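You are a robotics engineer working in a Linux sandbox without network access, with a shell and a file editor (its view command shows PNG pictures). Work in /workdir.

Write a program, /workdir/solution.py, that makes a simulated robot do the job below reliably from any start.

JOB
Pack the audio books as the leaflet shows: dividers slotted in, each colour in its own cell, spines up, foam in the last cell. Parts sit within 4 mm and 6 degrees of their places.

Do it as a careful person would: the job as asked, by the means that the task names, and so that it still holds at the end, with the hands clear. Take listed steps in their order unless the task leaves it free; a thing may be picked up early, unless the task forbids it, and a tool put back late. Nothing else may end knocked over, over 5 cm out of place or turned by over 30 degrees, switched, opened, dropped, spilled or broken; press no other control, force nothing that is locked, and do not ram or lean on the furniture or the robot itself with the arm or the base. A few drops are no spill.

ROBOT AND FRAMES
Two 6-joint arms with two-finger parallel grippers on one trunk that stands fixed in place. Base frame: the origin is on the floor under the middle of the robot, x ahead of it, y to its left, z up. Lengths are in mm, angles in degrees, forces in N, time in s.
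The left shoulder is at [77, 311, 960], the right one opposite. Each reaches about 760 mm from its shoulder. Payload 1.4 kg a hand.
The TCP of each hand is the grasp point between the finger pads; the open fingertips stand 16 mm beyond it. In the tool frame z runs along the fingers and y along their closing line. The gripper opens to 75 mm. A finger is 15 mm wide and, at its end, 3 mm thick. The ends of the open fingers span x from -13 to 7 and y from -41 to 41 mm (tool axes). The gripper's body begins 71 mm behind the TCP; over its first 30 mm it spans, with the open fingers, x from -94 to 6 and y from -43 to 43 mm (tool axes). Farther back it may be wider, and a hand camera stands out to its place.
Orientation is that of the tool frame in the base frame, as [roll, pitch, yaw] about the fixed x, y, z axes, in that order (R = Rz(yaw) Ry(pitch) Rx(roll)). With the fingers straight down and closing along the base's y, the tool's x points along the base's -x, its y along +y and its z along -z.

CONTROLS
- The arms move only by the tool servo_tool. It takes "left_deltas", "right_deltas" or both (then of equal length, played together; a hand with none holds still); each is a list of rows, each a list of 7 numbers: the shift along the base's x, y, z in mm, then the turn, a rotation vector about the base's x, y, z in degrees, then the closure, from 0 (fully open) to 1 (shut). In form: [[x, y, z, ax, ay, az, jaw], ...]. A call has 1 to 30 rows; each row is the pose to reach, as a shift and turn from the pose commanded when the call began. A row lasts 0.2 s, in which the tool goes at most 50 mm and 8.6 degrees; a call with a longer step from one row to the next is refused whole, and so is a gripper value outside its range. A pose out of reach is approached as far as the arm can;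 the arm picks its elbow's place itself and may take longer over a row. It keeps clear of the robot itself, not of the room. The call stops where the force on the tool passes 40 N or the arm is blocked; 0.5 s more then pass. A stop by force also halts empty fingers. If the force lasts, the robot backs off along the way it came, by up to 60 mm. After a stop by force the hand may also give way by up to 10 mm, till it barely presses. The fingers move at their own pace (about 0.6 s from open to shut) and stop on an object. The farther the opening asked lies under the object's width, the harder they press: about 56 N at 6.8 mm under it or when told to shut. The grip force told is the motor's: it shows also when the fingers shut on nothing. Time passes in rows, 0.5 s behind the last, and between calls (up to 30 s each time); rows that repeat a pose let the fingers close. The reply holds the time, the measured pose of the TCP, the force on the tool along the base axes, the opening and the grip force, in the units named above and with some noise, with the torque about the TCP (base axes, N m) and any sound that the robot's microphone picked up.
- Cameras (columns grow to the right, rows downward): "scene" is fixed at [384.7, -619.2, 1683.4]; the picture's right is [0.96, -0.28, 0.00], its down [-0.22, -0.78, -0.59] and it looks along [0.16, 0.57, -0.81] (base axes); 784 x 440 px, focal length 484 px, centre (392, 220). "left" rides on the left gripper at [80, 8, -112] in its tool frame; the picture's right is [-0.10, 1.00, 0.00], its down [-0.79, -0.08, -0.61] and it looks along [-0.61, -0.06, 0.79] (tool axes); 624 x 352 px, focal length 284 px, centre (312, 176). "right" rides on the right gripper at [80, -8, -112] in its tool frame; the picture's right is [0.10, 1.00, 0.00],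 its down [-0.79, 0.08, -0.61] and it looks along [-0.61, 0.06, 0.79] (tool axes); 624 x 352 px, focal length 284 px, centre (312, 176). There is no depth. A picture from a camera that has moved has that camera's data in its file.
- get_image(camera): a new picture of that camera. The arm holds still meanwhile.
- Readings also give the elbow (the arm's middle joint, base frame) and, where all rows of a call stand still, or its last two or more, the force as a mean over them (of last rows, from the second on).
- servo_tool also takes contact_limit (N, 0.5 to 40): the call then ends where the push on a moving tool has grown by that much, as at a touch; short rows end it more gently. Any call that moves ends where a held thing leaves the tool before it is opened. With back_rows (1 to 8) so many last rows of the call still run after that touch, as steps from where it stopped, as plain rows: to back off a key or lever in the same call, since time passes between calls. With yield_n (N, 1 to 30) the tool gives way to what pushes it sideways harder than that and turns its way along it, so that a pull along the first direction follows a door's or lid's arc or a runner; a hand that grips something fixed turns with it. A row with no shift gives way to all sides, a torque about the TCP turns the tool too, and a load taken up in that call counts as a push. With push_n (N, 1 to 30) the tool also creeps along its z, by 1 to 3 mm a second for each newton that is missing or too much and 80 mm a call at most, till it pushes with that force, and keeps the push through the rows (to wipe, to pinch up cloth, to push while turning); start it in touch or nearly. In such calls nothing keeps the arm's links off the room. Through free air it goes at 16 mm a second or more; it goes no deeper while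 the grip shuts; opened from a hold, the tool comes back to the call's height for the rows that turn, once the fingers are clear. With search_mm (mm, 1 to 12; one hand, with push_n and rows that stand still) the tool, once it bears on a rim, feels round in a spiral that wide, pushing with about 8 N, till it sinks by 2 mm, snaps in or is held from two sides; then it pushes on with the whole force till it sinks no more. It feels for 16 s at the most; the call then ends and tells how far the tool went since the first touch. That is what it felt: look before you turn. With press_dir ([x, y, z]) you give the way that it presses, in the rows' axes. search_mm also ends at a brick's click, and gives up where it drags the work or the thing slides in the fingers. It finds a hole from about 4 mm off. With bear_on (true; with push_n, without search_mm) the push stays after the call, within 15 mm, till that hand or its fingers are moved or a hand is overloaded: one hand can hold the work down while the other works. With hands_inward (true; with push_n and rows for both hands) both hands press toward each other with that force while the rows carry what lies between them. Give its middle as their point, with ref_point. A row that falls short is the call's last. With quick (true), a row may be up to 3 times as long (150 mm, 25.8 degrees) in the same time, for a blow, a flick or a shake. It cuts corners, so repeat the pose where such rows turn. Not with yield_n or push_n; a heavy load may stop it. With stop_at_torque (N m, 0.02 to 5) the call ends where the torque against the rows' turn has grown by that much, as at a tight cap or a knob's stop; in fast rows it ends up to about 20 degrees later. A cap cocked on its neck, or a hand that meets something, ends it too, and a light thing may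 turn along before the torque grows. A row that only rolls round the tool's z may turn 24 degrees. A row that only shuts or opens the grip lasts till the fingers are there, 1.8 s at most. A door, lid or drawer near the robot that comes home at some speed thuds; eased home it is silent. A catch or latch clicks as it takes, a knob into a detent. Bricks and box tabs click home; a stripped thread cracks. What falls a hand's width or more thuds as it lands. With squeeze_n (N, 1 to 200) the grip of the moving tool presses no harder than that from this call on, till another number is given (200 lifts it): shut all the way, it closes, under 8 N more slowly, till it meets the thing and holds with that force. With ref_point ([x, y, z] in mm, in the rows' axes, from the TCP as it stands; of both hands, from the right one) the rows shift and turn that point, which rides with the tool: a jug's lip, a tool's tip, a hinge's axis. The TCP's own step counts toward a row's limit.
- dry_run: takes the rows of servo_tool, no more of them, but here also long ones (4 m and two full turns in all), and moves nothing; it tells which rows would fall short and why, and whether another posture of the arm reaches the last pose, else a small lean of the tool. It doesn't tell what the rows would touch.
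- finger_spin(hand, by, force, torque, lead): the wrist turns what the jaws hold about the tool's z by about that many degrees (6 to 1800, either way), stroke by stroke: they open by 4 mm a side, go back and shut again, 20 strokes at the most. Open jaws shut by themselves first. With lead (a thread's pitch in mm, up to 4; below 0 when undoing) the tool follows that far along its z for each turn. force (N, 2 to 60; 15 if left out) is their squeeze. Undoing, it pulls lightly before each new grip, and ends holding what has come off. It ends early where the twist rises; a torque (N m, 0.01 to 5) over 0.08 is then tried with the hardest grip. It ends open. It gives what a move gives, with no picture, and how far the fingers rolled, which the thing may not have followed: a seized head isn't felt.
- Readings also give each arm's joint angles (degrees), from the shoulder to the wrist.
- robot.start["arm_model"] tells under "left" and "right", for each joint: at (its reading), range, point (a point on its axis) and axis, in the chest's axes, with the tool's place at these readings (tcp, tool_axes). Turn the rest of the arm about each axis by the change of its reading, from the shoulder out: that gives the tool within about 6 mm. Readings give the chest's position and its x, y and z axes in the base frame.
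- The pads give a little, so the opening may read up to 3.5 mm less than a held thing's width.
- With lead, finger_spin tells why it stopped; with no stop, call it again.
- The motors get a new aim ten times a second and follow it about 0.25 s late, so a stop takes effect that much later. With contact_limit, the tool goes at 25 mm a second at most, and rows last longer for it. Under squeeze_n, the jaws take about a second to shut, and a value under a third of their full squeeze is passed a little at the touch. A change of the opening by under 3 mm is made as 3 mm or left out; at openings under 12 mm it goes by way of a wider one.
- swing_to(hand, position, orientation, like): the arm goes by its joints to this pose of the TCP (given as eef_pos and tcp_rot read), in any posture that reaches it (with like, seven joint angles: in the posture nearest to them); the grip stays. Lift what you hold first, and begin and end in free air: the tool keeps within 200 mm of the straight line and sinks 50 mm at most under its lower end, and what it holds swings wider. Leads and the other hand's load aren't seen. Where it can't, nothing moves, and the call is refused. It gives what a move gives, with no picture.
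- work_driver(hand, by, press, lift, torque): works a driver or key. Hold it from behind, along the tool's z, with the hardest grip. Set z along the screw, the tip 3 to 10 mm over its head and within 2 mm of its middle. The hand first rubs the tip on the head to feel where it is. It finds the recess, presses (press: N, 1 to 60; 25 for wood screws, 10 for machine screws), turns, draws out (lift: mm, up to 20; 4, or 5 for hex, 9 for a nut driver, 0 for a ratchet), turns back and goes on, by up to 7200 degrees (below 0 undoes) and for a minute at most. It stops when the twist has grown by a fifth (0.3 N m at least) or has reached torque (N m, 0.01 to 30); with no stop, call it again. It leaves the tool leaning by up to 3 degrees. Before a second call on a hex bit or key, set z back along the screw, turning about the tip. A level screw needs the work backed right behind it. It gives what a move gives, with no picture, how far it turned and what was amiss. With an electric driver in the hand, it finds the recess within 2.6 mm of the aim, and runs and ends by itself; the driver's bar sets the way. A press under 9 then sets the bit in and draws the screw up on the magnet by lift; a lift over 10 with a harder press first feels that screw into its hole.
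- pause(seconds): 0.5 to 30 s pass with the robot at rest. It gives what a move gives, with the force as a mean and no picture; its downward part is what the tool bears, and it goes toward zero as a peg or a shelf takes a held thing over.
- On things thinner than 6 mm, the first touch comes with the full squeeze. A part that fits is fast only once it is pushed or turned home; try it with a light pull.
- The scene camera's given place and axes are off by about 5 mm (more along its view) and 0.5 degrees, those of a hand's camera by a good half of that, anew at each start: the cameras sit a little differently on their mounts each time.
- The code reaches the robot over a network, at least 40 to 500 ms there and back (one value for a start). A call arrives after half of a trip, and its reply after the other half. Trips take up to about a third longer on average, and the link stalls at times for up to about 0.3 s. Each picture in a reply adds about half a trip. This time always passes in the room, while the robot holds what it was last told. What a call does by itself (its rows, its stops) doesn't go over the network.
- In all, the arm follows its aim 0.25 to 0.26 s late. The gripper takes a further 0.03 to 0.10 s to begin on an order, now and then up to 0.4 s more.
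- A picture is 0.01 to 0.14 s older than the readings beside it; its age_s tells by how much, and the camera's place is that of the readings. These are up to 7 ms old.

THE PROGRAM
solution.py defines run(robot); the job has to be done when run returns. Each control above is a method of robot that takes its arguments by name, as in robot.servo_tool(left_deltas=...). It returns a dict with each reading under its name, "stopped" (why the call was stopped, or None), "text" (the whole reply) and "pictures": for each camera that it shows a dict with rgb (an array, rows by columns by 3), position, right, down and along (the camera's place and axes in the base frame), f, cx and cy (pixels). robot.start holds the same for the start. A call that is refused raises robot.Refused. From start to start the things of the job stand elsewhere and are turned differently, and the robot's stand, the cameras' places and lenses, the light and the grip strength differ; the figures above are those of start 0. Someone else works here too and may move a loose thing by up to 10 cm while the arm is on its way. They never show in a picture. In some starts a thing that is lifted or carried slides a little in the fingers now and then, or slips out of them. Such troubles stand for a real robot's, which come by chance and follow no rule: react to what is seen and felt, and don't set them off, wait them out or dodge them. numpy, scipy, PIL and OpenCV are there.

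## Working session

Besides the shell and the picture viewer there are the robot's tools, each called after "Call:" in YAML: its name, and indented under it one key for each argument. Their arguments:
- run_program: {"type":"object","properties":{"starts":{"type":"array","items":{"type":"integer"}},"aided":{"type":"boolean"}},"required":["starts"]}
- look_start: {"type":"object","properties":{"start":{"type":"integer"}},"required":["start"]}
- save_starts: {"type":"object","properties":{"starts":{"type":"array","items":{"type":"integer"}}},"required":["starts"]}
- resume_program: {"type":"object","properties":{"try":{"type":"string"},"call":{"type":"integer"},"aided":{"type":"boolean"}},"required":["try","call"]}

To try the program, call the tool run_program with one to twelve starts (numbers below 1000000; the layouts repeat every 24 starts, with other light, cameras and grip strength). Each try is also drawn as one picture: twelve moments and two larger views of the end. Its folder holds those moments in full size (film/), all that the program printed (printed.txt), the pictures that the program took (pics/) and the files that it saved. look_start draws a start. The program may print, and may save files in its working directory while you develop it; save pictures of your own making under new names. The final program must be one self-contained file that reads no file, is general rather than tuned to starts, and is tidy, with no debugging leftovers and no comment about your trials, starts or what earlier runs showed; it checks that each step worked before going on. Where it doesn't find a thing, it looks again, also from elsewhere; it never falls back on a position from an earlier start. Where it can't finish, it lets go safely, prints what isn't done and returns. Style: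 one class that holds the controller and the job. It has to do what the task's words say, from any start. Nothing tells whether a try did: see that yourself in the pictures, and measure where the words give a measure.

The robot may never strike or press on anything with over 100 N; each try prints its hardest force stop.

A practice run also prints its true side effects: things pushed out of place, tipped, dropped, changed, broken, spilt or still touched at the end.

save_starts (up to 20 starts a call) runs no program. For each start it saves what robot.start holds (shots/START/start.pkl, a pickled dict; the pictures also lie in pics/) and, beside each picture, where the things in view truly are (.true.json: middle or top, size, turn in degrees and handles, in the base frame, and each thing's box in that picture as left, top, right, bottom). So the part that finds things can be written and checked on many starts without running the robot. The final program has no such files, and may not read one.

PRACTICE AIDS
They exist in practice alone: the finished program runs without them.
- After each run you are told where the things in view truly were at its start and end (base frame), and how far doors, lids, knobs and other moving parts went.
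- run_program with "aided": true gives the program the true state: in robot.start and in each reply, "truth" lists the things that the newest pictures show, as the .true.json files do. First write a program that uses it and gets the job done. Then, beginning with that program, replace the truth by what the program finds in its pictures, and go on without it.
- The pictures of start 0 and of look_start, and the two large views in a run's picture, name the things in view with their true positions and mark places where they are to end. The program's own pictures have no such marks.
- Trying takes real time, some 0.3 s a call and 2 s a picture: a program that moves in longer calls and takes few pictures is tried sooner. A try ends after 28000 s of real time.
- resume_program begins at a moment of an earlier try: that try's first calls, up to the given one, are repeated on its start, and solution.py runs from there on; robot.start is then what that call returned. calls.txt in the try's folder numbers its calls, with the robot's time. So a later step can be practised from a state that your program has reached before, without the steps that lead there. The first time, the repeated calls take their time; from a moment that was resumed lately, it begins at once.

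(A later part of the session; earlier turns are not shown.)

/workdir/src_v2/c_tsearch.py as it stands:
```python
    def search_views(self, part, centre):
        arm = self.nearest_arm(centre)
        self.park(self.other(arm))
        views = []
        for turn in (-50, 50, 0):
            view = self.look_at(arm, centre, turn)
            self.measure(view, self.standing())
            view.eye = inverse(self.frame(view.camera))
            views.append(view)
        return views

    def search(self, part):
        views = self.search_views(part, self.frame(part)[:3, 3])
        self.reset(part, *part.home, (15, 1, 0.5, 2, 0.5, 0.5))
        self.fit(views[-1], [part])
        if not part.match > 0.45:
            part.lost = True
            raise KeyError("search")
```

```bash
cd /workdir && cat src/c_survey.py src/c_tsearch.py
```

```text
    # ------------------------------------------------------------ finding things

    def overview(self):
        """A scene picture of the whole work area, put together from several poses of the arms."""
        area = np.array([(x, y, TABLE + 30) for x in range(280, 800, 25) for y in range(-380, 500, 25)])
        whole = self.snap(self.scene)
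        pixels = project(whole, apply(inverse(self.frame(self.scene)), area))
        for _ in range(4):
            unseen = pixels[look_up(whole.hidden[None], pixels)]
            if len(unseen) < 0.03 * len(area):
                break
            for arm in self.arms:
                if not look_up(self.arm_mask(whole, arm, self.frame(arm), arm.angles)[None], unseen).any():
                    continue
                options = [hand_pose((x, arm.side * y, 1010), arm.side * azimuth, tilt)
                           for x, y, azimuth, tilt in ((250, 480, 0, 0), (300, 130, -20, 0), (290, 300, 0, 0),
                                                       (480, 440, 0, 25), (480, 150, -20, 25))]
                hiding = [look_up(self.arm_mask(whole, arm, hand, self.solve(arm, hand)[0])[None], unseen).sum()
                          for hand in options]
                self.travel(arm, self.within_reach(arm, options[np.argmin(hiding)]))
            view = self.snap(self.scene)
            fresh = whole.hidden & ~view.hidden
            whole.rgb[fresh], whole.hidden[fresh] = view.rgb[fresh], False
        return prepared(whole)

    @staticmethod
    def tint(view, kind):
        """How well each pixel's colour suits wood, foam, card or a cassette's colour."""
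        rgb = blurred(view.rgb, 1)
        light = np.log(rgb.mean(2) / np.percentile(rgb[~view.hidden].mean(1), 85) + 0.01)
        shade, level, spread, give = LOOKS.get(kind) or (SHADES[kind], -0.4, 0.3, 0.9)
        miss = np.sum((hue(rgb) - hue(shade)) ** 2, axis=2) / spread ** 2 + ((light - level) / give) ** 2
        return 0.5 * np.exp(-0.5 * miss) * ~view.hidden

    def best_place(self, view, thing, xs, ys, yaws, tint=None, free=None):
        """Where a thing standing on the table fits a picture best, and how well."""
        places, scores = self.sweep(view, thing, xs, ys, yaws, tint)
        if free is not None:
            scores = np.where(free(places), scores, -1)
        x, y, yaw = places[scores.argmax()]
        return pose((x, y, TABLE), (0, 0, yaw)), scores.max()

    def find_rack(self, view, arm):
        """Adds the rack on this arm's side, with the parts that stand in it."""
        cassettes, dividers = rack_slots(arm.side)
        full = np.vstack([rack_shape(arm.side)[:1]]
                         + [part_shape("cassette") + (x, y, BOARD) for x, y in cassettes]
                         + [part_shape("cross")[:1] + (x, y, BOARD) for x, y in dividers])
        rack = self.add_thing("rack", full, None, pose(), np.zeros(6))
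        place, score = self.best_place(view, rack, range(300, 620, 4), arm.side * np.arange(130, 480, 4), (-4, 0, 4))
        if score < 0.15:
            raise Trouble(f"the {arm.name} rack isn't found")
        rack.shape = rack_shape(arm.side)
        self.reset(rack, None, place, STANDING * 10)
        self.racks.append(rack)
        for x, y in cassettes:
            self.add_part("cassette", rack, (x, y, BOARD), (0.7, 0.5, 0.1, 0.4, 0.05, 0.3))
        for x, y in dividers:
            self.add_part("cross", rack, (x, y, BOARD), (1.0, 0.6, 0.1, 3.0, 0.05, 0.3))

    def add_part(self, kind, parent, position, spread):
        part = self.add_thing(kind, part_shape(kind), parent, pose(position), spread)
        part.colour, part.hues, part.spot, part.lanes = kind, [], None, (0, 0)
        self.parts.append(part)
        return part

    def find_box(self, view):
        self.box = self.add_thing("box", box_shape(), None, pose(), np.zeros(6))
        place, score = self.best_place(view, self.box, range(330, 790, 6), range(-170, 260, 6), range(-90, 90, 4),
                                       self.tint(view, "box"))
        if score < 0.35:
            raise Trouble("the box isn't found")
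        self.reset(self.box, None, place, STANDING * 10)

    def check(self, view, holder):
        """Measures the box or a rack with what is in it."""
        if self.measure(view, self.family(holder)) < MATCH - 0.05:
            self.lose(holder)
            raise Trouble(f"the {holder.name} isn't where it was")

    def find_again(self, holder):
        """Looks around the last place of the box or a rack: in the scene picture, then with the hands' cameras."""
        x, y, yaw = self.ground(holder)
        around = np.arange(-130, 131, 5)
        whole = Record(kind=holder.kind, parent=None, place=pose(), states=self.certain, shape=np.vstack(
            [holder.shape] + [np.sort(apply(self.relative(part, holder), corners(part.shape)), axis=0)[None, [0, -1]]
                              for part in self.family(holder)[1:]]))
        for arm in (None, *self.arms):
            if arm is not None:
                self.park(self.other(arm))
            view = self.overview() if arm is None else self.look_at(arm, np.array([x, y]), distance=380)
            place, _ = self.best_place(view, whole, x + around, y + around, yaw + np.arange(-45, 46, 3))
            self.reset(holder, None, place, STANDING * 8)
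            try:
                self.check(view, holder)
                arm = self.nearest_arm(place[:, 3])
                self.park(self.other(arm))
                return self.check(self.look_at(arm, place[:, 3]), holder)
            except Trouble:
                self.back_off()
        self.reset(holder, None, pose((x, y, TABLE), (0, 0, yaw)), np.zeros(6))
        holder.lost = True
        raise Trouble(f"the {holder.name} isn't found again")

    def find_foam(self, view):
        """Finds the foam block standing on the table or on a rack. If it isn't seen, it is searched for later."""
        def free(places):
            return np.min([clearance(places, footprint(self.foam.shape), self.ground(other), footprint(other.shape))
                           for other in [self.box] + self.parts[:-1]], axis=0) > -8

        place, score = self.best_place(view, self.foam, range(300, 800, 5), range(-300, 380, 5),
                                       range(-90, 90, 10), self.tint(view, "foam"), free)
        place[2, 3] += BOARD * any(clearance(self.ground(rack), RACK_HALF, (*place[:2, 3], 0), (0, 0)) < 0
                                   for rack in self.racks)
        self.reset(self.foam, None, place, (8, 8, 2, 0.1, 0.1, 6))
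        self.foam.lost = score < 0.3

    def note_colours(self, view):
        solids = [(self.relative(thing, view.camera), thing.shape) for thing in self.known()]
        length, thickness, height = SIZES["cassette"]
        spine = [(x, y, height) for x in np.linspace(4 - length / 2, length / 2 - 4, 20) for y in (-5, -2, 2, 5)]
        ends = [(end * length / 2, y, z) for end in (-1, 1) for y in (-4, 0, 4) for z in np.linspace(25, height - 4, 10)]
        for part in self.parts:
            if part.kind == "cassette":
                points = apply(self.relative(part, view.camera), spine + ends)
                points = points[points[:, 2] > 25]
                depth = cast(np.zeros(3), points / points[:, 2:], solids)[0]
                pixels = project(view, points[np.abs(depth - points[:, 2]) < 1])
                column, row = np.rint(pixels[look_up(~view.hidden[None], pixels)]).astype(int).T
                part.hues += list(hue(view.rgb[row, column]))

    def sort_colours(self):
        """Names the cassettes' colours, two of each. Lettering and glare make many samples pale."""
        cassettes = [part for part in self.parts if part.kind == "cassette"]
        names, costs = list(SHADES) * 2, []
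        for part in cassettes:
            if len(part.hues) < 20:
                raise Trouble("a cassette's colour isn't seen")
            hues = np.array(part.hues)
            strong = np.median(hues[np.argsort(np.linalg.norm(hues, axis=1))[len(hues) // 2:]], axis=0)
            costs.append([np.sum((strong - hue(SHADES[name])) ** 2) for name in names])
        for part, column in zip(cassettes, linear_sum_assignment(costs)[1]):
            part.colour, part.name = names[column], names[column] + " cassette"

    def comb_evidence(self, view, part):
        """How much better the comb's shape fits a divider than a cross divider's."""
        matches = []
        for kind in ("comb", "cross"):
            part.shape = part_shape(kind)
            matches.append(self.fit(view, [part], least=np.inf))
        return np.nan_to_num(matches[0] - matches[1])

    def survey(self):
        """Finds everything in the scene picture, then lets each hand learn its errors on it."""
        view = self.overview()
        for arm in self.arms:
            self.find_rack(view, arm)
        self.find_box(view)
        self.foam = self.add_part("foam", None, (0, 0, 0), np.zeros(6))
        self.find_foam(view)
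        if self.fit(view, self.standing(), least=0.3) >= 0.3:
            self.note_colours(view)
        votes = {part: 0.0 for part in self.parts if part.kind == "cross"}
        for arm, rack in zip(self.arms, self.racks):
            self.park(self.other(arm))
            x, y, _ = self.ground(rack)
            seen = 0
            for ahead, inward, height, azimuth, tilt in ((-115, 0, 250, 0, 0), (-90, 120, 200, -25, 8),
                                                         (-40, 190, 220, 15, 15), (0, 60, 210, 60, 20)):
                view = self.look_from(arm, hand_pose((x + ahead, y - arm.side * inward, TABLE + height),
                                                     -arm.side * azimuth, tilt))
                if self.measure(view, self.standing()) >= MATCH:
                    seen += 1
                    self.note_colours(view)
                    for part in votes:
                        votes[part] += self.comb_evidence(view, part) if part.parent is rack else 0
            if seen < 2:
                raise Trouble(f"the {arm.name} hand's camera doesn't recognise the table")
        comb = max(votes, key=votes.get)
        comb.kind, comb.colour, comb.shape = "comb", "comb", part_shape("comb")
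        for part in votes:
            part.name = part.kind + " divider"
        self.sort_colours()


    # ------------------------------------------------------------ searching for a part that has fallen or was moved

    def search(self, part):
        """Looks for a part around its last place, then all over the table."""
        last = self.frame(part)
        elsewhere = [self.ground(holder) + (ahead, 0, 0) for ahead in (0, 190) for holder in (*self.racks, self.box)]
        for number, centre in enumerate([last[:3, 3], *elsewhere]):
            views = self.search_views(part, centre)
            if self.locate(part, views, centre, heading(last), 80 if number else 45):
                return
        raise Trouble(f"the {part.name} isn't found")

    def search_views(self, part, centre):
        """Pictures of a place from three sides, with the part's colour and the depth of the known things."""
        arm, views = self.nearest_arm(centre), []
        self.park(self.other(arm))
        for turn in (-55, 55, 0):
            view = self.look_at(arm, centre, turn)
            self.measure(view, self.standing())
            view.camera = Record(kind="camera", name=arm.name, parent=None, place=self.frame(arm.camera),
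                                 states=self.certain)
            views.append(view)
        return views

    def add_evidence(self, view, part):
        """Adds to a view the depth of the known things, and the colour and edges that they don't explain."""
        things, shape = self.standing(), view.hidden.shape
        rows, columns = np.mgrid[:shape[0]:2, :shape[1]:2]
        rays = np.c_[(np.c_[columns.ravel(), rows.ravel()] - view.centre) / view.focal, np.ones(rows.size)]
        hits = cast(np.zeros(3), rays, [(self.relative(thing, view.camera), thing.shape) for thing in things])
        depth, solid, face = (cv2.resize(each.reshape(rows.shape), shape[::-1], interpolation=cv2.INTER_NEAREST)
                              for each in (np.minimum(hits[0], 2000), hits[1], hits[2]))
        view.depth = (depth + np.array([-4 if thing in self.parts else 5 for thing in things])[solid]) * ~view.hidden
        view.tint = 2 * self.tint(view, part.colour)
        for number in np.unique(solid[~view.hidden]):
            region = (solid == number) & ~view.hidden
            view.tint[region] -= min(np.percentile(view.tint[region], 80), 0.85)
        view.tint = np.maximum(view.tint, -0.1) - 0.15
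        expected = cv2.morphologyEx((3 * solid + face).astype(np.int16), cv2.MORPH_GRADIENT, np.ones((3, 3))) > 0
        weight = 1 - 0.6 * np.minimum(2 * blurred(expected.astype(np.float32), 1.5), 1)
        view.novel = [np.minimum(maps, maps * weight) - 0.05 for maps in (view.coarse, view.fine)]

    def relief(self, centre):
        """Heights of the known things around a place, in 2 mm cells: of their cores, and with a margin."""
        heights = np.full((1, 300, 300), TABLE, np.float32)
        for thing in self.standing():
            for cuboid in thing.shape:
                points = apply(self.frame(thing), corners(cuboid[None]))
                cells, mask = np.rint((points[:, :2] - centre[:2]) / 2 + 150), np.zeros((300, 300), np.uint8)
                cv2.fillConvexPoly(mask, cv2.convexHull(cells.astype(np.int32)), 1)
                heights[0] = np.maximum(heights[0], mask * points[:, 2].max())
        maps = np.array([cv2.erode(heights[0], np.ones((7, 7))), cv2.dilate(heights[0], np.ones((5, 5)))])
        return Record(maps=maps - TABLE, corner=centre[:2] - 300)

    @staticmethod
    def gaps_below(relief, size, places):
        """How far a block is above the cores and above the margins of what is under it."""
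        points = edge_points(np.outer((-0.5, 0.5), size)[None], 7).point.astype(np.float32)
        points = points @ places[:, :3, :3].swapaxes(1, 2).astype(np.float32) + places[:, None, :3, 3]
        cells = (points[..., :2] - relief.corner) / 2
        return [np.min(points[..., 2] - look_up(relief.maps, cells, layer), axis=1) - TABLE for layer in (0, 1)]

    def pose_scores(self, views, size, places, fine=False):
        """How well a block of this size suits the views at each pose of its middle, by colour and by edges."""
        faces, edges = face_points(size, 16), edge_points(np.outer((-0.5, 0.5), size)[None], 13)
        scores = np.zeros(len(places))
        for view in views:
            matrices = (inverse(self.frame(view.camera)) @ places).astype(np.float32)
            turns, shifts = matrices[:, :3, :3].swapaxes(1, 2), matrices[:, None, :3, 3]
            eyes = -shifts @ matrices[:, :3, :3]
            points = faces.point.astype(np.float32) @ turns + shifts
            pixels, depths = project(view, points), np.maximum(points[..., 2], 100)
            areas = np.maximum(np.sum((eyes - faces.point) * faces.area, axis=2), 0) * view.focal ** 2 / depths ** 3
            seen = depths < look_up(view.depth[None], pixels)
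            scores += np.sum(seen * areas * look_up(view.tint[None], pixels), axis=1) / 15
            points = edges.point.astype(np.float32) @ turns + shifts
            pixels = project(view, points)
            tangents = project(view, points + edges.along.astype(np.float32) @ turns) - pixels
            layers = direction_layer(tangents.reshape(-1, 2) @ [[0, 1], [-1, 0]]).reshape(len(places), -1)
            outline = ((eyes - edges.point) * edges.normals > 0).sum(2)
            seen = (points[..., 2] < look_up(view.depth[None], pixels)) * np.array([0, 1, 0.4])[outline]
            scores += 13 * np.sum(seen * np.linalg.norm(tangents, axis=2)
                                  * look_up(view.novel[int(fine)], pixels, layers), axis=1)
        return scores

    def drawn_poses(self, relief, size, centre, yaw, spread, count=4000):
        """Random poses of a block's middle around a place, resting on whatever is there."""
        def mixed(shares, *choices):
            return np.choose(self.random.choice(len(shares), count, p=shares), choices)

        anyhow, about = self.random.uniform(-90, 90, (3, count)), self.random.normal(size=(3, count))
        angles = np.c_[mixed((0.3, 0.3, 0.4), 0, 90, anyhow[0]),
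                       mixed((0.5, 0.45, 0.05), 0, 10 * about[1], anyhow[1]),
                       mixed((0.3, 0.3, 0.4), yaw + 2 * about[2], yaw + 15 * about[2], anyhow[2])]
        around = mixed((0.3, 0.7), 12, spread)[:, None] * self.random.normal(size=(count, 2))
        places = poses(np.c_[centre[:2] + around, np.zeros(count)], Rotation.from_euler("xyz", angles, degrees=True))
        places[:, 2, 3] = -mixed((0.6, 0.4), *self.gaps_below(relief, size, places))
        return places

    def likeliest_pose(self, views, size, centre, yaw, spread):
        """The pose of a block's middle and its score: the best of many drawn ones, improved step by step."""
        relief = self.relief(centre)
        places = [self.drawn_poses(relief, size, centre, yaw, spread) for _ in range(10)]
        scores = np.concatenate([self.pose_scores(views, size, part) for part in places])
        places = np.vstack(places)[np.argsort(-scores)]
        for step, kept in zip(np.geomspace(7, 0.5, 16), np.geomspace(200, 20, 16).astype(int)):
            noise = step * self.random.normal(size=(kept, 30, 6)) * (self.random.uniform(size=(kept, 30, 6)) < 0.5)
            noise[:, 0], noise = 0, noise.reshape(-1, 6)
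            trials = np.repeat(places[:kept], 30, axis=0) @ poses(
                noise[:, :3], Rotation.from_rotvec(noise[:, 3:] * 2 / size[[2, 0, 0]]))
            cores, margins = self.gaps_below(relief, size, trials)
            trials[:, 2, 3] += np.maximum(-cores - 3, 0) - np.maximum(margins - 3, 0)
            scores = self.pose_scores(views, size, trials, step < 1.3).reshape(kept, -1)
            places = trials[np.arange(kept) * 30 + scores.argmax(1)][np.argsort(-scores.max(1))]
        return places[0], scores.max()

    def locate(self, part, views, centre, yaw, spread):
        """Finds a part's pose in the views, and which of its long edges is its top."""
        size = np.array(SIZES[part.kind])
        for view in views:
            self.add_evidence(view, part)
        middle, score = self.likeliest_pose(views, size, centre, yaw, spread)
        ways = [middle @ pose(turn=(roll, 0, 0)) @ pose((0, 0, -size[2] / 2)) for roll in (0, 180)]
        place = max(ways, key=lambda way: self.marks_seen(part, views, way) + 0.3 * way[2, 2])
        self.reset(part, None, place, (2, 2, 2, 2, 1, 1))
        matches = [self.fit(view, [part]) for view in views]
        part.lost = not (np.sum(np.nan_to_num(matches)) > 1.0 and score > 60)
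        return not part.lost

    def marks_seen(self, part, views, place):
        """How much the picture on a cassette's face, or a divider's slots, stand out where this pose has them."""
        length, thickness, height = SIZES[part.kind]
        plain = [(x, z) for x in np.linspace(3 - length / 2, length / 2 - 3, 12) for z in (3, height - 3)]
        marks = {"cassette": itertools.product(range(15, 47, 5), range(12, 60, 6)), "foam": plain,
                 "comb": itertools.product((-PITCH, 0, PITCH), range(28, 46, 2)),
                 "cross": itertools.product((0,), range(3, 22))}[part.kind]
        marks, contrasts = list(marks), [0]
        for view in views:
            matrix = inverse(self.frame(view.camera)) @ place
            eye = apply(inverse(matrix), (0, 0, 0))
            face, colours = np.sign(eye[1]), []
            for spots in (plain, marks):
                points = apply(matrix, [(face * x, face * thickness / 2, z) for x, z in spots])
                pixels = project(view, points)
                column, row = np.rint(pixels[points[:, 2] < look_up(view.depth[None], pixels)]).astype(int).T
                colours.append(view.features[row, column])
            if min(map(len, colours)) > 6:
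                unlike = np.linalg.norm(colours[1] - np.median(colours[0], axis=0), axis=1)
                contrasts.append(np.tanh(unlike / 0.6).mean() * abs(eye[1]) / np.linalg.norm(eye))
        return sum(contrasts) * (part.kind != "foam")
```

```bash
cd /workdir && cat src/d_move.py src/e_box.py
```

```text
    # ------------------------------------------------------------ moving

    PLAY = np.array([0.2, 0.86, 0.47, 0.36, 0.35, 0.28])  # how far a moving joint trails its command
    SAG = np.array([0, -0.14, 0, -0.1, 0, 0])
    JITTER = np.array([0.14, 0.3, 0.6, 0.54, 0.26, 0.26])  # smaller steps get only a part of the lead

    def send(self, arm, aims, pace=40.0, rest=1, **options):
        """Runs through commanded poses in straight lines and rests some rows. Returns False if one was out of reach."""
        rows, last = [], arm.command
        for aim in aims:
            step = offset(last, aim).reshape(2, 3)
            count = int(np.max(np.linalg.norm(step, axis=1) / (pace, min(6.5, pace / 2)))) + 1
            rows += [moved(last, *step * k / count) for k in range(1, count + 1)]
            last = aim
        rows += [last] * rest
        for first in range(0, len(rows), 30):
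            batch = rows[first:first + 30]
            reply = self.robot.servo_tool(**self.deltas(arm, batch), **options)
            for each in self.arms:
                self.take_reading(each, reply)
            short = "as far as" in reply["text"]
            arm.command = batch[-1]
            if short or reply["stopped"]:
                arm.command, arm.trim = arm.reading, np.zeros(6)
            load = self.load(arm)
            if load and ("left the tool" in reply["text"] or arm.width < 0.4 * arm.held):
                self.lose(load)
                raise Trouble(f"the {load.name} slipped out of the fingers")
            if reply["stopped"]:
                raise Trouble(f"the {arm.name} hand ran into something")
            if short:
                return False
        return True

    @staticmethod
    def deltas(arm, poses):
        closure = np.clip(1 - arm.opening / OPENING, 0, 1)
        rows = [[*offset(arm.command, each), closure] for each in poses]
        return {arm.name + "_deltas": np.round(rows, 3).tolist()}

    def drive(self, arm, aims, pace=40.0, rest=1):
        """Takes the hand through poses as they are read. Each joint is led by as much as it trails."""
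        commands, last, start = [], arm.reading, arm.angles
        for aim in aims:
            rates = self.jacobian(arm, self.solve(arm, aim)[0])
            steps = np.linalg.lstsq(rates, offset(last, aim), rcond=None)[0]
            lead = rates @ (self.SAG + self.PLAY * np.clip(steps / self.JITTER, -1, 1)) + arm.trim
            commands += [moved(each, lead[:3], lead[3:]) for each in (last, aim)]
            last = aim
        arrived = self.send(arm, commands, pace, rest)
        if not arrived:
            lead = self.jacobian(arm, arm.angles) @ (self.SAG + self.PLAY * np.sign(arm.angles - start))
            arm.command = moved(arm.reading, lead[:3], lead[3:])
        return arrived

    def shift(self, arm, step, pace=8.0):
        self.drive(arm, [moved(arm.reading, step)], pace)

    def set_jaws(self, arm, opening, **options):
        arm.opening = opening
        self.send(arm, [arm.command], **options)

    def travel(self, arm, goal, opening=OPENING):
        """Goes to a true pose: up to a safe height, across, and down. An empty hand takes this opening."""
        if not self.load(arm):
            arm.opening = opening
        start, end, aims = self.frame(arm), self.as_read(arm, goal), []
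        if np.abs(offset(start, goal) * (1, 1, 0, 2, 2, 2)).max() > 22:
            heights = [max(self.headroom(arm, hand), 0) for hand in (start, goal)]
            ends = [moved(aim, (0, 0, height)) for aim, height in zip((arm.reading, end), heights)]
            first, last = (self.solve(arm, aim)[0] for aim in ends)
            for angles in np.linspace(first, last, 2 + int(np.abs(last - first).max() / 30))[1:-1]:
                aim = self.chain(arm, angles)[0]
                hand = self.true_pose(arm, angles, aim, self.mean[arm.states])
                aims.append(moved(aim, (0, 0, max(self.headroom(arm, hand), 0))))
            aims = ends[:1] * int(heights[0] > 5) + aims + ends[1:] * int(heights[1] > 5)
        for skipped in range(len(aims) + 1):
            if self.drive(arm, aims[skipped:] + [end], rest=5) or self.headroom(arm, self.frame(arm)) > 20:
                break
        if np.abs(offset(arm.reading, end)).max() > 25:
            raise Trouble(f"the {arm.name} hand can't go where it should")

    def headroom(self, arm, hand):
        """How far this pose has to be raised for the hand and its load to pass over everything."""
        points = hand_hulls(arm.opening)
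        points += [apply(self.relative(part, arm), corners(part.shape)) for part in self.family(arm)[1:]]
        return CRUISE - apply(hand, np.vstack(points))[:, 2].min()

    def rise(self, arm):
        """Goes straight up to the safe height."""
        height = self.headroom(arm, self.frame(arm))
        if height > 0:
            self.shift(arm, (0, 0, height + 5), pace=12)

    def settle(self, arm, goal, across, other, point=(0, 0, 0)):
        """Corrects the hand in free air till a point of it is near its place: across the fingers, and otherwise."""
        target, scatter = self.as_read(arm, goal), np.repeat((1.5, 0.3), 3)
        for leeway in np.linspace(1, 2, 12):
            miss = np.abs(apply(inverse(target) @ arm.reading, point) - point) / (other, across, other)
            if max(miss.max(), np.abs(offset(arm.reading, target)[3:]).max() / 0.6) < leeway:
                return
            if not self.drive(arm, [target], pace=8):
                break
            step = offset(arm.reading, target)
            arm.trim = np.clip(arm.trim + 0.7 * step - 0.5 * np.clip(step, -scatter, scatter), -5 * scatter, 5 * scatter)
        if np.abs(offset(arm.reading, target)).max() > 6:
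            raise Trouble(f"the {arm.name} hand doesn't get to its place")

    def glide(self, arm, goals, pace=5.0):
        """Goes through true poses. Returns by how much the hand stays over the last one."""
        correction = self.as_read(arm, goals[-1]) @ inverse(goals[-1])
        self.drive(arm, [correction @ goal for goal in goals], pace)
        return self.frame(arm)[2, 3] - goals[-1][2, 3]

    def push(self, arm, goal, tolerance=0.0, point=(0, 0, 0), tries=4, pace=5.0):
        """Goes to a pose against resistance: each try adds to the command what is still missing."""
        target = self.as_read(arm, goal)
        for _ in range(tries):
            step = offset(arm.reading, target)
            self.send(arm, [moved(arm.command, step[:3], step[3:])], pace)
            if np.all(np.abs(apply(arm.reading, point) - apply(target, point)) < tolerance):
                break

    def wiggle(self, arm, point, shift, turn, sink):
        """Circles and turns about a point of the hand, wider and wider, while bearing down."""
        centre, aims = apply(arm.reading, point), []
        for k in range(1, 15):
            size, angle = min(k / 10, (14 - k) / 2, 1), k * 2 * np.pi / 5
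            step = (size * shift * np.cos(angle), size * shift * np.sin(angle), -sink * min(k / 3, 1))
            swivel = (0, 0, size * turn * np.sin(k * np.pi / 2))
            aims.append(pose(centre + step, swivel) @ pose(-centre) @ arm.reading)
        self.drive(arm, aims)

    def can_run(self, arm, goals):
        """Asks the robot whether the hand can pass through these true poses."""
        correction = arm.reading @ inverse(self.frame(arm))
        reply = self.robot.dry_run(**self.deltas(arm, [correction @ goal for goal in goals]))
        return "short" not in reply["text"]

    def room_for(self, hand, opening, ignored):
        """The least distance from a hand at this pose to the table and to all things but one."""
        points = apply(hand, hand_points(opening))
        room = points[:, 2].min() - TABLE
        points = points[points[:, 2] < CRUISE + 30]
        for thing in self.standing():
            if thing is not ignored and len(points):
                local = apply(inverse(self.frame(thing)), points)[:, None]
                gaps = np.maximum(thing.shape[:, 0] - local, local - thing.shape[:, 1])
                room = min(room, gaps.max(2).min())
        return room

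    def other(self, arm):
        return self.arms[arm is self.arms[0]]

    def nearest_arm(self, point):
        return min(self.arms, key=lambda arm: (bool(self.load(arm)), np.linalg.norm(arm.pivots[0, :2] - point[:2])))

    def within_reach(self, arm, hand):
        """This pose in the air, drawn as much nearer as the arm needs."""
        for _ in range(20):
            if self.reaches(arm, hand):
                break
            inward = (arm.pivots[0] - hand[:3, 3]) * (1, 1, 0)
            sink = 4 * (self.headroom(arm, hand) < -30)
            hand = moved(hand, 10 * inward / np.linalg.norm(inward) - (0, 0, sink))
        return hand

    def look_from(self, arm, hand):
        self.travel(arm, self.within_reach(arm, hand))
        return self.snap(arm.camera)

    def look_at(self, arm, point, turn=0.0, distance=300.0):
        """A picture of a place, with the hand turned aside from the arm's direction."""
        x, y = point[:2] - arm.pivots[0, :2]
        tilt = np.clip((np.hypot(x, y) - 430) / 8, 0, 35) + abs(turn) / 5
        hand = hand_pose((*point[:2], TABLE + 25), np.degrees(np.arctan2(y, x)) + turn, tilt)
        hand = hand @ pose((0.42 * distance - 80, 0, 112 - 0.91 * distance))
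        return self.look_from(arm, moved(hand, (0, 0, max(self.headroom(arm, hand) + 20, 0))))

    def stand_by(self, arm, spot=(0, 0), visited=None):
        """Takes a hand to the side of the box, from where its camera watches the other one work at this spot.

        It is parked instead if the other hand is too near that post, or is about to visit a point too near it.
        """
        x, y, _ = apply(self.frame(self.box), (spot[0], 0.6 * spot[1], 0))
        post = self.within_reach(arm, hand_pose((x, y + arm.side * 228, TABLE + 235), -arm.side * 88, 32))
        busy = [self.frame(self.other(arm))[1, 3]] + ([] if visited is None else [visited[1]])
        if min(arm.side * (post[1, 3] - np.array(busy))) < 175:
            self.park(arm)
        elif np.abs(offset(self.frame(arm), post)).max() > 25:
            self.travel(arm, post)

    def park(self, arm):
        place = hand_pose((270, arm.side * 440, 1000))
        if np.abs(offset(self.frame(arm), place)).max() > 25:
            self.travel(arm, place)

    def back_off(self):
        """Takes both hands straight up, out of whatever they are in."""
        for arm in self.arms:
            if self.load(arm) is self.box is not None:
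                self.lose(self.box)
            if arm.opening == 0 and not self.load(arm):
                self.set_jaws(arm, min(max(arm.width, arm.held) + 16, OPENING))
            self.rise(arm)

    def persist(self, step, *arguments, tries=4):
        """Runs a step, and after trouble backs off and runs it again."""
        for attempt in range(1, tries + 1):
            try:
                if attempt > 1:
                    self.back_off()
                return step(*arguments)
            except (Trouble, self.robot.Refused) as trouble:
                if attempt == tries or isinstance(trouble, Postponed):
                    raise
                print("Trying again:", trouble)

    # ------------------------------------------------------------ bringing the box within reach

    def work_place(self):
        """Between the racks, as near the robot and its middle as the room there allows."""
        left, right = (self.ground(rack) for rack in self.racks)
        spare = RACK_HALF[1] + BOX_HALF[1] + 18
        return np.array([max((left[0] + right[0]) / 2 - 45, 410), np.clip(0, right[1] + spare, left[1] - spare), 0])

    def box_route(self, goal):
        """Poses that take the box to the goal, clear of other things and no farther out than it stands."""
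        start, count = self.ground(self.box), 4000
        shares = np.sort(self.random.uniform(size=(count, 2, 1)), axis=1)
        detours = self.random.normal(size=(count, 2, 3)) * (35, 30, 15) * np.linspace(0, 1.3, count)[:, None, None]
        nodes = [np.tile(start, (count, 1)), *(start + shares * (goal - start) + detours).swapaxes(0, 1),
                 np.tile(goal, (count, 1))]
        ways = np.concatenate([np.linspace(a, b, 8, axis=1) for a, b in zip(nodes, nodes[1:])], axis=1)
        gaps = np.min([clearance(ways, BOX_HALF, self.ground(thing), footprint(thing.shape))
                       for thing in self.standing() if thing.parent is None and thing is not self.box], axis=0)
        turn = np.radians(ways[..., 2])
        extent = np.abs(np.cos(turn)) * BOX_HALF[0] + np.abs(np.sin(turn)) * BOX_HALF[1]
        far, near = ways[..., 0] + extent, ways[..., 0] - extent
        beyond = np.maximum(far - np.maximum(far[:, :1], far[:, -1:] + 40),
                            np.minimum(near[:, :1], near[:, -1:]) - near)
        lengths = np.linalg.norm(np.diff(ways, axis=1) * (1, 1, 2), axis=2)
        tolls = 1 + np.maximum(30 - gaps, 0) ** 2 / 50 + np.maximum(beyond, 0) ** 2 / 10
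        best = np.sum(tolls[:, 1:] * lengths, axis=1).argmin()
        run = np.r_[0, np.cumsum(lengths[best])]
        marks = np.linspace(0, run[-1], int(run[-1] / 35) + 2)
        route = np.transpose([np.interp(marks, run, column) for column in ways[best].T])
        return [pose((x, y, TABLE), (0, 0, yaw)) for x, y, yaw in route]

    def wall_grip(self, poses):
        """The hand and its grip on a wall with which the box gets farthest along these poses."""
        middle = np.array(BOX_HALF) - (WALL + LINER) / 2
        spots = [(x, side * middle[1], 0) for x in (-75, -25, 25, 75) for side in (-1, 1)]
        spots += [(side * middle[0], y, 90) for y in (-58, -20, 20, 58) for side in (-1, 1)]
        options = []
        for arm, (x, y, way), back in itertools.product(self.arms, spots, (0, 180)):
            for tilt in (10, 20, 30, 38, 45):
                grip = hand_pose((x, y, RIM - 24 + finger_drop(tilt)), way + back, tilt)
                if self.load(arm) or not self.reaches(arm, moved(poses[0] @ grip, (0, 0, 55))):
                    continue
                steps = len(list(itertools.takewhile(
                    lambda place: self.reaches(arm, moved(place @ grip, (0, 0, 25))), poses)))
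                options.append((steps - tilt / 60 - np.hypot(x, y) / 100, steps, arm, grip))
        for _, steps, arm, grip in sorted(options, key=lambda option: -option[0])[:40]:
            hands = [place @ grip for place in poses[:steps]]
            if (steps > 1 and min(self.room_for(hand, 44, self.box) for hand in hands[::2] + hands[-1:]) > 5
                    and self.can_run(arm, [moved(hands[0], (0, 0, 55)), *hands, moved(hands[-1], (0, 0, 55))])):
                return arm, grip, steps
        raise Trouble("no wall of the box can be gripped")

    def bring_box(self):
        """Slides the box to the work place, with as many grips as that takes."""
        goal = self.work_place()
        for _ in range(6):
            if self.box.lost:
                self.find_again(self.box)
            if abs(self.ground(self.box)[2]) > 90 and self.label_side is None:
                self.reframe(self.box, pose(turn=(0, 0, 180)))
            near_enough = (9, 9, 3) if len(self.family(self.box)) == 1 else (25, 30, 10)
            if np.all(np.abs(self.ground(self.box) - goal) < near_enough):
                return
            poses = self.box_route(goal)
            arm, grip, steps = self.wall_grip(poses)
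            self.park(self.other(arm))
            self.slide_box(arm, grip, poses[:steps])
        raise Trouble("the box can't be brought within reach")

    def slide_box(self, arm, grip, poses):
        self.travel(arm, moved(poses[0] @ grip, (0, 0, 55)), 44)
        self.check(self.snap(arm.camera), self.box)
        hand = self.frame(self.box) @ grip
        self.settle(arm, moved(hand, (0, 0, 34)), 3, 4)
        if self.glide(arm, [hand]) > 12 or not abs(self.close(arm) - WALL - LINER) < 4:
            self.lose(self.box)
            raise Trouble("the fingers missed the box's wall")
        self.attach(self.box, arm)
        grip, middle = inverse(self.box.place), self.box.place[:3, 3]
        for place in poses[1:]:
            self.push(arm, place @ grip, 4, middle, tries=5 if place is poses[-1] else 1, pace=10)
        x, y, yaw = self.ground(self.box)
        self.reset(self.box, None, pose((x, y, TABLE), (0, 0, yaw)), STANDING * 7)
        self.drive(arm, [arm.reading])
        self.set_jaws(arm, 44)
        self.shift(arm, (0, 0, 60), pace=15)
        self.check(self.look_from(arm, hand_pose((x - 90, y + arm.side * 40, TABLE + 215), -arm.side * 10, 12)), self.box)

    def read_label(self):
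        """Notes on which end of the box its grey label is: -1 for the one that faces the robot."""
        self.bring_box()
        arm = self.arms[0]
        self.stand_by(self.other(arm))
        x, y, yaw = self.ground(self.box)
        view = self.look_from(arm, hand_pose((x - 120, y + 20, TABLE + 170), yaw, 8))
        self.check(view, self.box)
        warmth = []
        for ys in (np.linspace(-35, 35, 15), np.r_[-80:-58:3, 58:80:3]):
            points = [(-BOX_HALF[0], y, z) for y in ys for z in range(26, 40, 3)]
            pixels = project(view, apply(self.relative(self.box, arm.camera), points))
            warmth.append(np.median(look_up(hue(view.rgb).sum(2)[None], pixels)))
        self.label_side = -1 if warmth[0] < warmth[1] - 0.2 else 1
```

```bash
cd /workdir && cat src/f_take.py src/g_put.py
```

```text
    # ------------------------------------------------------------ taking parts

    def close(self, arm, squeeze=200):
        """Shuts the fingers and returns the width of what is between them."""
        self.set_jaws(arm, 0, squeeze_n=squeeze)
        arm.held = arm.width
        return arm.width

    def packing_slack(self, arm, part, grip):
        """The arm's slack on the way into the part's place with this grip."""
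        way = self.way_in(part, arm)
        places = moved(way.over, (0, 0, 15)), way.level[-1], self.goal(part, arm)
        return min(self.slack(arm, self.frame(self.box) @ place @ grip) for place in places)

    def top_grips(self, part, arm, leans=(0,), fits=((BITE, 19),)):
        """Grips over a part's top edge, each with its cost and whether it serves for packing the part."""
        size = SIZES[part.kind]
        ends = [(end * (size[0] / 2 - 12), tilt) for end in (-1, 1) for tilt in (5, 20, 35)]
        for along, tilt in (*SPOTS[part.kind], *ends):
            slack = -9
            if (along, tilt) in SPOTS[part.kind]:
                slack = self.packing_slack(arm, part, top_grip(size, along, tilt)[0])
            for turn, lean, (bite, spare) in itertools.product((0, 180), leans, fits):
                serves = slack > -2 and bite > 10 and (part.kind != "foam" or abs(lean) < 20)
                hand, opening = top_grip(size, along, tilt, lean, bite, spare)
                cost = tilt + 2 * abs(lean) + 5 * (BITE - bite) + 3 * (19 - spare)
                yield Record(arm=arm, turn=pose(turn=(0, 0, turn)), side=pose(), size=size, roll=0, lean=lean,
                             hand=hand, opening=opening, serves=serves,
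                             cost=cost + (8 * max(7 - slack, 0) if serves else 150))

    @staticmethod
    def other_grips(part, arm):
        """Grips on a part that has fallen over. They leave room for the other hand to take it by its top."""
        for roll, along, tilt, turn in itertools.product((90, -90, 180), (0, -30, 30), range(0, 41, 8), (0, 180)):
            side, size = rolled(part.kind, roll)
            for bite, spare in ((BITE, 19), (9, 8)):
                hand, opening = top_grip(size, along, tilt, 0, bite, spare)
                yield Record(arm=arm, turn=pose(turn=(0, 0, turn)), side=side, size=size, roll=roll, lean=0,
                             hand=hand, opening=opening, serves=False,
                             cost=260 + 2 * tilt + abs(along) + 5 * (BITE - bite))

    def choose_grip(self, part):
        """The plainest grip on the part where it is. One that also serves for packing it is preferred."""
        place, options, best = self.frame(part), [], None
        for arm in self.arms:
            options += self.top_grips(part, arm, (0, -12, 12, -22, 22, -30, 30, -38, 38),
                                      ((BITE, 19), (BITE, 8), (12, 8), (7, 8)))
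            options += self.other_grips(part, arm)
        for option in sorted(options, key=lambda option: option.cost):
            if best and option.cost >= best.cost:
                break
            block_, grip = place @ option.turn @ option.side, option.side @ option.hand
            hand = block_ @ option.hand
            if max(hand[2, 2], -block_[2, 2]) > -0.4:
                continue
            room = self.room_for(hand, option.opening, part)
            slack = self.slack(option.arm, hand) if room > 0 else 0
            if slack > 0:
                slack = min(slack, self.slack(option.arm, moved(hand, (0, 0, 90))) + 2)
                room = min(room, *(self.room_for(block_ @ pose((0, 0, up)) @ option.hand, option.opening, part)
                                   for up in (20, 55)))
            option.cost += 8 * max(7 - slack, 0) + 10 * max(2.5 - room, 0)
            if (min(slack, room) > 0 and (not best or option.cost < best.cost)
                    and (not option.roll or self.plan_handover(part, option.arm, grip, option.size[1]))):
                best = option
        return best

    def take(self, part):
        """Picks a part up from where it stands or lies."""
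        choice = self.choose_grip(part)
        if choice is None:
            self.lose(part)
            raise Postponed(f"the {part.name} can't be gripped where it is")
        arm, holder = choice.arm, part.parent
        self.reframe(part, choice.turn)
        self.stand_by(self.other(arm), part.spot, self.ground(part))
        self.travel(arm, self.over(part, choice, 55), choice.opening)
        self.loosen(part, (0.5, 0.3, 0.1, 0.3, 0.1, 0.2) if holder else (2, 2, 1, 1, 0.5, 1))
        view = self.snap(arm.camera)
        if holder:
            self.check(view, holder)
        else:
            self.measure(view, self.standing())
        if part.match < 0.3:
            self.lose(part)
            raise Trouble(f"the {part.name} isn't where it was")
        try:
            self.grip(part, choice)
        except Trouble:
            self.lose(part)
            raise
        self.rise(arm)

    def over(self, part, choice, height):
        """The hand's pose at this distance before a grip."""
        return self.frame(part) @ choice.side @ pose((0, 0, height)) @ choice.hand

    def grip(self, part, choice):
        """Brings the open fingers around a part that has just been measured, and shuts them."""
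        arm, (_, width, height) = choice.arm, choice.size
        self.settle(arm, self.over(part, choice, min(BITE, height) + 7), min((choice.opening - width) / 7, 1.8), 3)
        goal = self.over(part, choice, -4 * (height < 10))
        self.glide(arm, [goal])
        if self.relative(arm, part)[:3, 3] @ choice.side[:3, 2] - (choice.side @ choice.hand)[:3, 3] @ choice.side[:3, 2] > 8:
            raise Trouble(f"the fingers don't get down to the {part.name}")
        squeeze = 12 if part.kind == "foam" else 20 if choice.roll else 200
        if not 0.3 * width < self.close(arm, squeeze) < width + 3:
            raise Trouble(f"the fingers missed the {part.name}")
        self.attach(part, arm)
        part.ready = choice.serves
        if choice.roll:
            return self.loosen(part, (1, 2, 2, 4, 2, 2), inverse(part.place)[:3, 3])
        hand = inverse(part.place)
        tilt = np.degrees(np.arctan2(hand[0, 2], np.hypot(hand[1, 2], hand[2, 2])))
        spread = np.array([0.7, 0.25, 0.7, 0.3, 0.5, 0.2]) + abs(choice.lean) / 38 * np.array([3, 0.5, 6, 3, 3, 1])
        self.reset(part, arm, inverse(hand_pose(hand[:3, 3] * (1, 0, 1), 0, tilt)), spread, axes=[1, 3, 5])

    def plan_handover(self, part, giver, grip, width):
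        """A grip for the other hand, and a pose in the air where it can take the part from this grip."""
        taker, own = self.other(giver), apply(grip, hand_points(width + 10))
        for choice in sorted(self.top_grips(part, taker), key=lambda option: option.cost):
            hands = [choice.turn @ pose((0, 0, up)) @ choice.hand for up in (0, 25, 90)]
            if part.kind in DIVIDERS and not choice.serves:
                break
            if min(gap_to_hand(apply(inverse(hand), own), choice.opening) for hand in hands) < 8:
                continue
            count = 3000
            places = poses(self.random.uniform((330, -130, 0), (520, 130, 0), (count, 3)),
                           Rotation.from_quat(self.random.normal(size=(count, 4))))
            points = np.vstack([apply(hand, np.vstack(hand_hulls(OPENING))) for hand in (grip, hands[0])]
                               + [corners(part.shape)])
            places[:, 2, 3] = CRUISE + 10 - (places[:, 2, :3] @ points.T).min(1)
            wrists = [places @ hand @ (0, 0, -200, 1) for hand in (grip, hands[0])]
            apart = giver.side * (wrists[0][:, 1] - wrists[1][:, 1])
            lowest = np.minimum(*(wrist[:, 2] for wrist in wrists))
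            facing = np.minimum(*(-(places @ hand)[:, 0, 0] + (places @ hand)[:, 0, 2] for hand in (grip, hands[0])))
            places = places[(apart > 150) & (lowest > CRUISE + 80) & (facing > 0)][:40]
            slacks = [min(self.slack(giver, place @ grip), self.slack(taker, place @ hands[0]),
                          self.slack(taker, place @ hands[2]) + 4) for place in places]
            if max(slacks, default=0) > 10:
                return choice, places[np.argmax(slacks)]
        return None

    def hand_over(self, part):
        """Passes a part to the other hand, which takes it by its top edge."""
        giver, taker = part.parent, self.other(part.parent)
        self.park(taker)
        self.measure_load(part, self.snap(giver.camera))
        plan = self.plan_handover(part, giver, self.relative(giver, part), giver.width)
        if plan is None:
            self.set_down(part)
            raise Trouble(f"the {part.name} can't be passed to the other hand")
        choice, place = plan
        self.travel(giver, place @ self.relative(giver, part))
        self.reframe(part, choice.turn)
        try:
            self.travel(taker, self.over(part, choice, 90), choice.opening)
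            self.loosen(giver, (3, 3, 3, 1, 1, 1))
            for height in (60, 40):
                self.glide(taker, [self.over(part, choice, height)], pace=10)
                self.measure_load(part, self.snap(giver.camera))
                if not self.measure_load(part, self.snap(taker.camera)) >= MATCH:
                    raise Trouble(f"the {taker.name} hand doesn't see the {part.name} in the other")
            self.grip(part, choice)
        except Trouble:
            self.withdraw(taker, choice.opening)
            raise
        self.withdraw(giver, min(giver.width + 25, OPENING))

    def withdraw(self, arm, opening):
        """Opens a hand in the air, draws it back along its fingers and parks it."""
        self.set_jaws(arm, opening)
        self.shift(arm, -55 * self.frame(arm)[:3, 2])
        self.park(arm)

    def set_down(self, part):
        """Stands the part in a hand on the bare table beside the box or behind it."""
        arm, grip = part.parent, self.relative(part.parent, part)
        x, y, _ = self.ground(self.box)
        spots = np.array([(x + ahead, y + aside, 0) for ahead in range(-60, 230, 10) for aside in range(-170, 171, 10)])
        left, right = (self.ground(rack)[1] for rack in self.racks)
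        gaps = np.min([clearance(spots, footprint(part.shape), self.ground(thing), footprint(thing.shape))
                       for thing in self.standing() if thing.parent is None], axis=0)
        costs = np.linalg.norm(spots[:, :2] - arm.pivots[0, :2], axis=1) - 6 * np.minimum(gaps, 32)
        free = (gaps > 20) & (right + RACK_HALF[1] < spots[:, 1]) & (spots[:, 1] < left - RACK_HALF[1])
        places = (pose((*spot[:2], TABLE)) for spot in spots[free][np.argsort(costs[free])])
        place = next((place for place in places if self.reaches(arm, moved(place @ grip, (0, 0, 40)))), None)
        if place is None:
            raise Trouble(f"there is no room to set the {part.name} down")
        self.travel(arm, moved(place @ grip, (0, 0, CRUISE - TABLE)))
        self.watch(part)
        hand = place @ self.relative(arm, part)
        self.settle(arm, moved(hand, (0, 0, 15)), 3, 4)
        self.glide(arm, [moved(hand, (0, 0, -2))], pace=3)
        x, y, yaw = self.ground(part)
        self.reset(part, None, pose((x, y, TABLE), (0, 0, yaw)), STANDING * 4)
        self.set_jaws(arm, SIZES[part.kind][1] + 22)
        self.rise(arm)

    # ------------------------------------------------------------ putting parts in

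    def goal(self, part, arm=None):
        """A part's place in the box. The comb's x axis points away from the hand that packs it."""
        turn = -90 * (arm or self.arms[0]).side if part.kind == "comb" else 0
        return pose((*part.spot, FLOOR), (0, 0, turn))

    def way_in(self, part, arm):
        """The poses in the box that a part goes through.

        It comes slanting, so that its near lower corner enters first. Then that corner is
        drawn against the near side and the part is levelled, which brings the far corner in.
        """
        half, rim, tall = SIZES[part.kind][0] / 2, RIM - FLOOR, SIZES["cassette"][2]
        upper, lower = part.lanes

        def at(inward, aside, height, slant):
            return self.goal(part, arm) @ pose((inward - half, aside, height), (0, -slant, 0)) @ pose((half, 0, 0))

        if part.kind in DIVIDERS:
            slant = np.degrees(9 / half)
            return Record(over=at(1, 0, rim + 16, slant), aim=at(1, 0, rim + 4, slant), across=0.5,
                          corner=[at(1, 0, rim - 9, slant)],
                          level=[at(-1.5, 0, rim - 9, slant), at(-1.5, 0, rim - 13, 0)])
        return Record(over=at(5, upper, tall + 16, 8), aim=at(5, upper, tall + 5, 8), across=1.0,
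                      corner=[at(5, upper, tall - 5, 8), at(5, lower, rim + 6, 8), at(5, lower, rim - 12, 8)],
                      level=[at(-4, lower, rim - 12, 8), at(-4, lower, rim - 24, 0)])

    def hand_for(self, part, place):
        """The hand's pose that brings the part it holds to this place in the box."""
        return self.frame(self.box) @ place @ self.relative(part.parent, part)

    def depths(self, part):
        """How far the near and the far end of a part's lower edge are below the box's rim."""
        half = SIZES[part.kind][0] / 2
        return RIM - apply(self.relative(part, self.box), [(-half, 0, 0), (half, 0, 0)])[:, 2]

    def views_of_box(self, arm):
        """Measures the box from the side and with the working hand's camera, and returns both views."""
        self.loosen(self.box, STANDING * 0.5)
        side, own = self.snap(self.other(arm).camera), self.snap(arm.camera)
        self.check(side, self.box)
        self.fit(own, self.family(self.box))
        return side, own

    def watch(self, part, slide=2.0):
        """Measures the box and the part in the hand, with the hand's own camera and from the side."""
        for view in self.views_of_box(part.parent)[::-1]:
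            self.measure_load(part, view, slide)
            slide = 0

    def measure_load(self, part, view, slide=1.0):
        """Fits a held part, which may have slid between the fingers by about this much."""
        hand = self.relative(part.parent, part)
        across = np.abs(hand[:3, 1])
        play = np.r_[1.02 - across, 0.03 + 0.8 * across]
        self.loosen(part, slide * play, hand[:3, 3])
        match = self.fit(view, [part])
        return match if match >= MATCH else self.fit_loosely(view, [part], [(part, 8 * play, hand[:3, 3])])

    def put_in(self, part):
        arm, divider = part.parent, part.kind in DIVIDERS
        way = self.way_in(part, arm)

        def follow(places, pace=4.0):
            self.glide(arm, [self.hand_for(part, place) for place in places], pace)

        def corner():
            return apply(self.relative(part, arm), (-SIZES[part.kind][0] / 2, 0, 0))

        self.stand_by(self.other(arm), part.spot)
        self.travel(arm, self.hand_for(part, way.over))
        self.stand_by(self.other(arm), part.spot)
        self.watch(part)
        self.settle(arm, self.hand_for(part, way.aim), way.across, 1.5, corner())
        follow(way.corner)
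        if self.depths(part)[0] < 4.5:
            self.wiggle(arm, corner(), 3, 0, 7)
        self.watch(part, slide=1.0)
        if self.depths(part)[0] < 4:
            raise Trouble(f"the {part.name} caught on the rim")
        follow(way.level, pace=3)
        self.watch(part, slide=1.0)
        if divider and self.depths(part).min() < 6:
            self.wiggle(arm, corner(), 1, 1.2, 6)
            self.watch(part, slide=1.0)
        if self.depths(part).min() < (5 if divider else 14):
            raise Trouble(f"the far end of the {part.name} doesn't go in")
        self.lower(part)

    def lower(self, part):
        """Lowers a part as far as the fingers have room, and works it free where it catches."""
        arm, place = part.parent, self.goal(part, part.parent) @ pose((0, 0, 1))
        tips = apply(place @ self.relative(arm, part), hand_hulls(0)[0])[:, 2].min()
        if part.kind not in DIVIDERS:
            level = RIM if abs(part.lanes[1]) > 3 else FLOOR + SIZES["cassette"][2]
            place = moved(place, (0, 0, max(level + 3 - tips, 0)))
        for _ in range(3):
            if self.glide(arm, [self.hand_for(part, place)]) < 4:
                break
            self.wiggle(arm, np.zeros(3), 2.5, 0.5, 6)
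        self.watch(part, slide=1.0)
        if RIM - place[2, 3] - self.depths(part).min() > 14:
            raise Trouble(f"the {part.name} doesn't go down")

    def let_go(self, part):
        arm = part.parent
        self.reset(part, self.box, self.goal(part, arm), np.zeros(6))
        self.set_jaws(arm, SIZES[part.kind][1] + 13)
        self.shift(arm, (0, 0, 60), pace=12)
        self.inspect(part, arm)

    def inspect(self, part, arm):
        """Measures how a part sits in the box. One whose end rests on the rim is lost."""
        goal, half = self.goal(part, arm), SIZES[part.kind][0] / 2
        self.reset(part, self.box, goal, (1, 1, 2.5, 1.5, 1.5, 0.4))
        side, own = self.views_of_box(arm)
        seated = [self.fit(view, [part], least=np.inf) for view in (side, own)]
        kept, tilted = (self.mean.copy(), self.covariance.copy()), []
        for end in (-1, 1):
            turn = (0, end * np.degrees(np.arcsin((RIM - FLOOR) / 2 / half)), 0)
            self.reset(part, self.box, goal @ pose((end * half, 0, 0), turn) @ pose((-end * half, 0, 0)),
                       (4, 1, 3, 1.5, 3, 0.4))
            tilted.append(self.fit(side, [part], least=np.inf))
        part.place, (self.mean, self.covariance), part.match = goal, kept, np.fmax(*seated)
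        if not part.match > 0.3 or np.fmax(*tilted) > max(seated[0], 0.35) + 0.12:
            self.lose(part)

    def sits(self, part):
        """Whether a part is in its place, whichever of its ends points where."""
        if part.lost or part.parent in self.arms:
            return False
        place = inverse(self.goal(part)) @ self.relative(part, self.box)
        middle = np.array([0, 0, SIZES[part.kind][2] / 2])
        aligned = np.abs(np.diag(place)[:3]).min() > np.cos(np.radians(7))
        return aligned and place[2, 2] > 0 and np.all(np.abs(apply(place, middle) - middle) < (4, 3.5, 5.5))

    def press(self, part, arm):
        """Pushes on the top of a part with the shut fingers."""
        for along, tilt in SPOTS[part.kind]:
            top = hand_pose((along / 2, 0, SIZES[part.kind][2] + finger_drop(tilt)), 0, tilt)
            hand = self.frame(self.box) @ self.goal(part, arm) @ top
            if self.reaches(arm, moved(hand, (0, 0, 45))):
                break
        self.travel(arm, moved(hand, (0, 0, 45)), 4)
        self.settle(arm, moved(hand, (0, 0, 28)), 1.5, 3)
        self.glide(arm, [moved(hand, (0, 0, -8))], pace=3)
        self.shift(arm, (0, 0, 60), pace=12)
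        self.inspect(part, arm)
```

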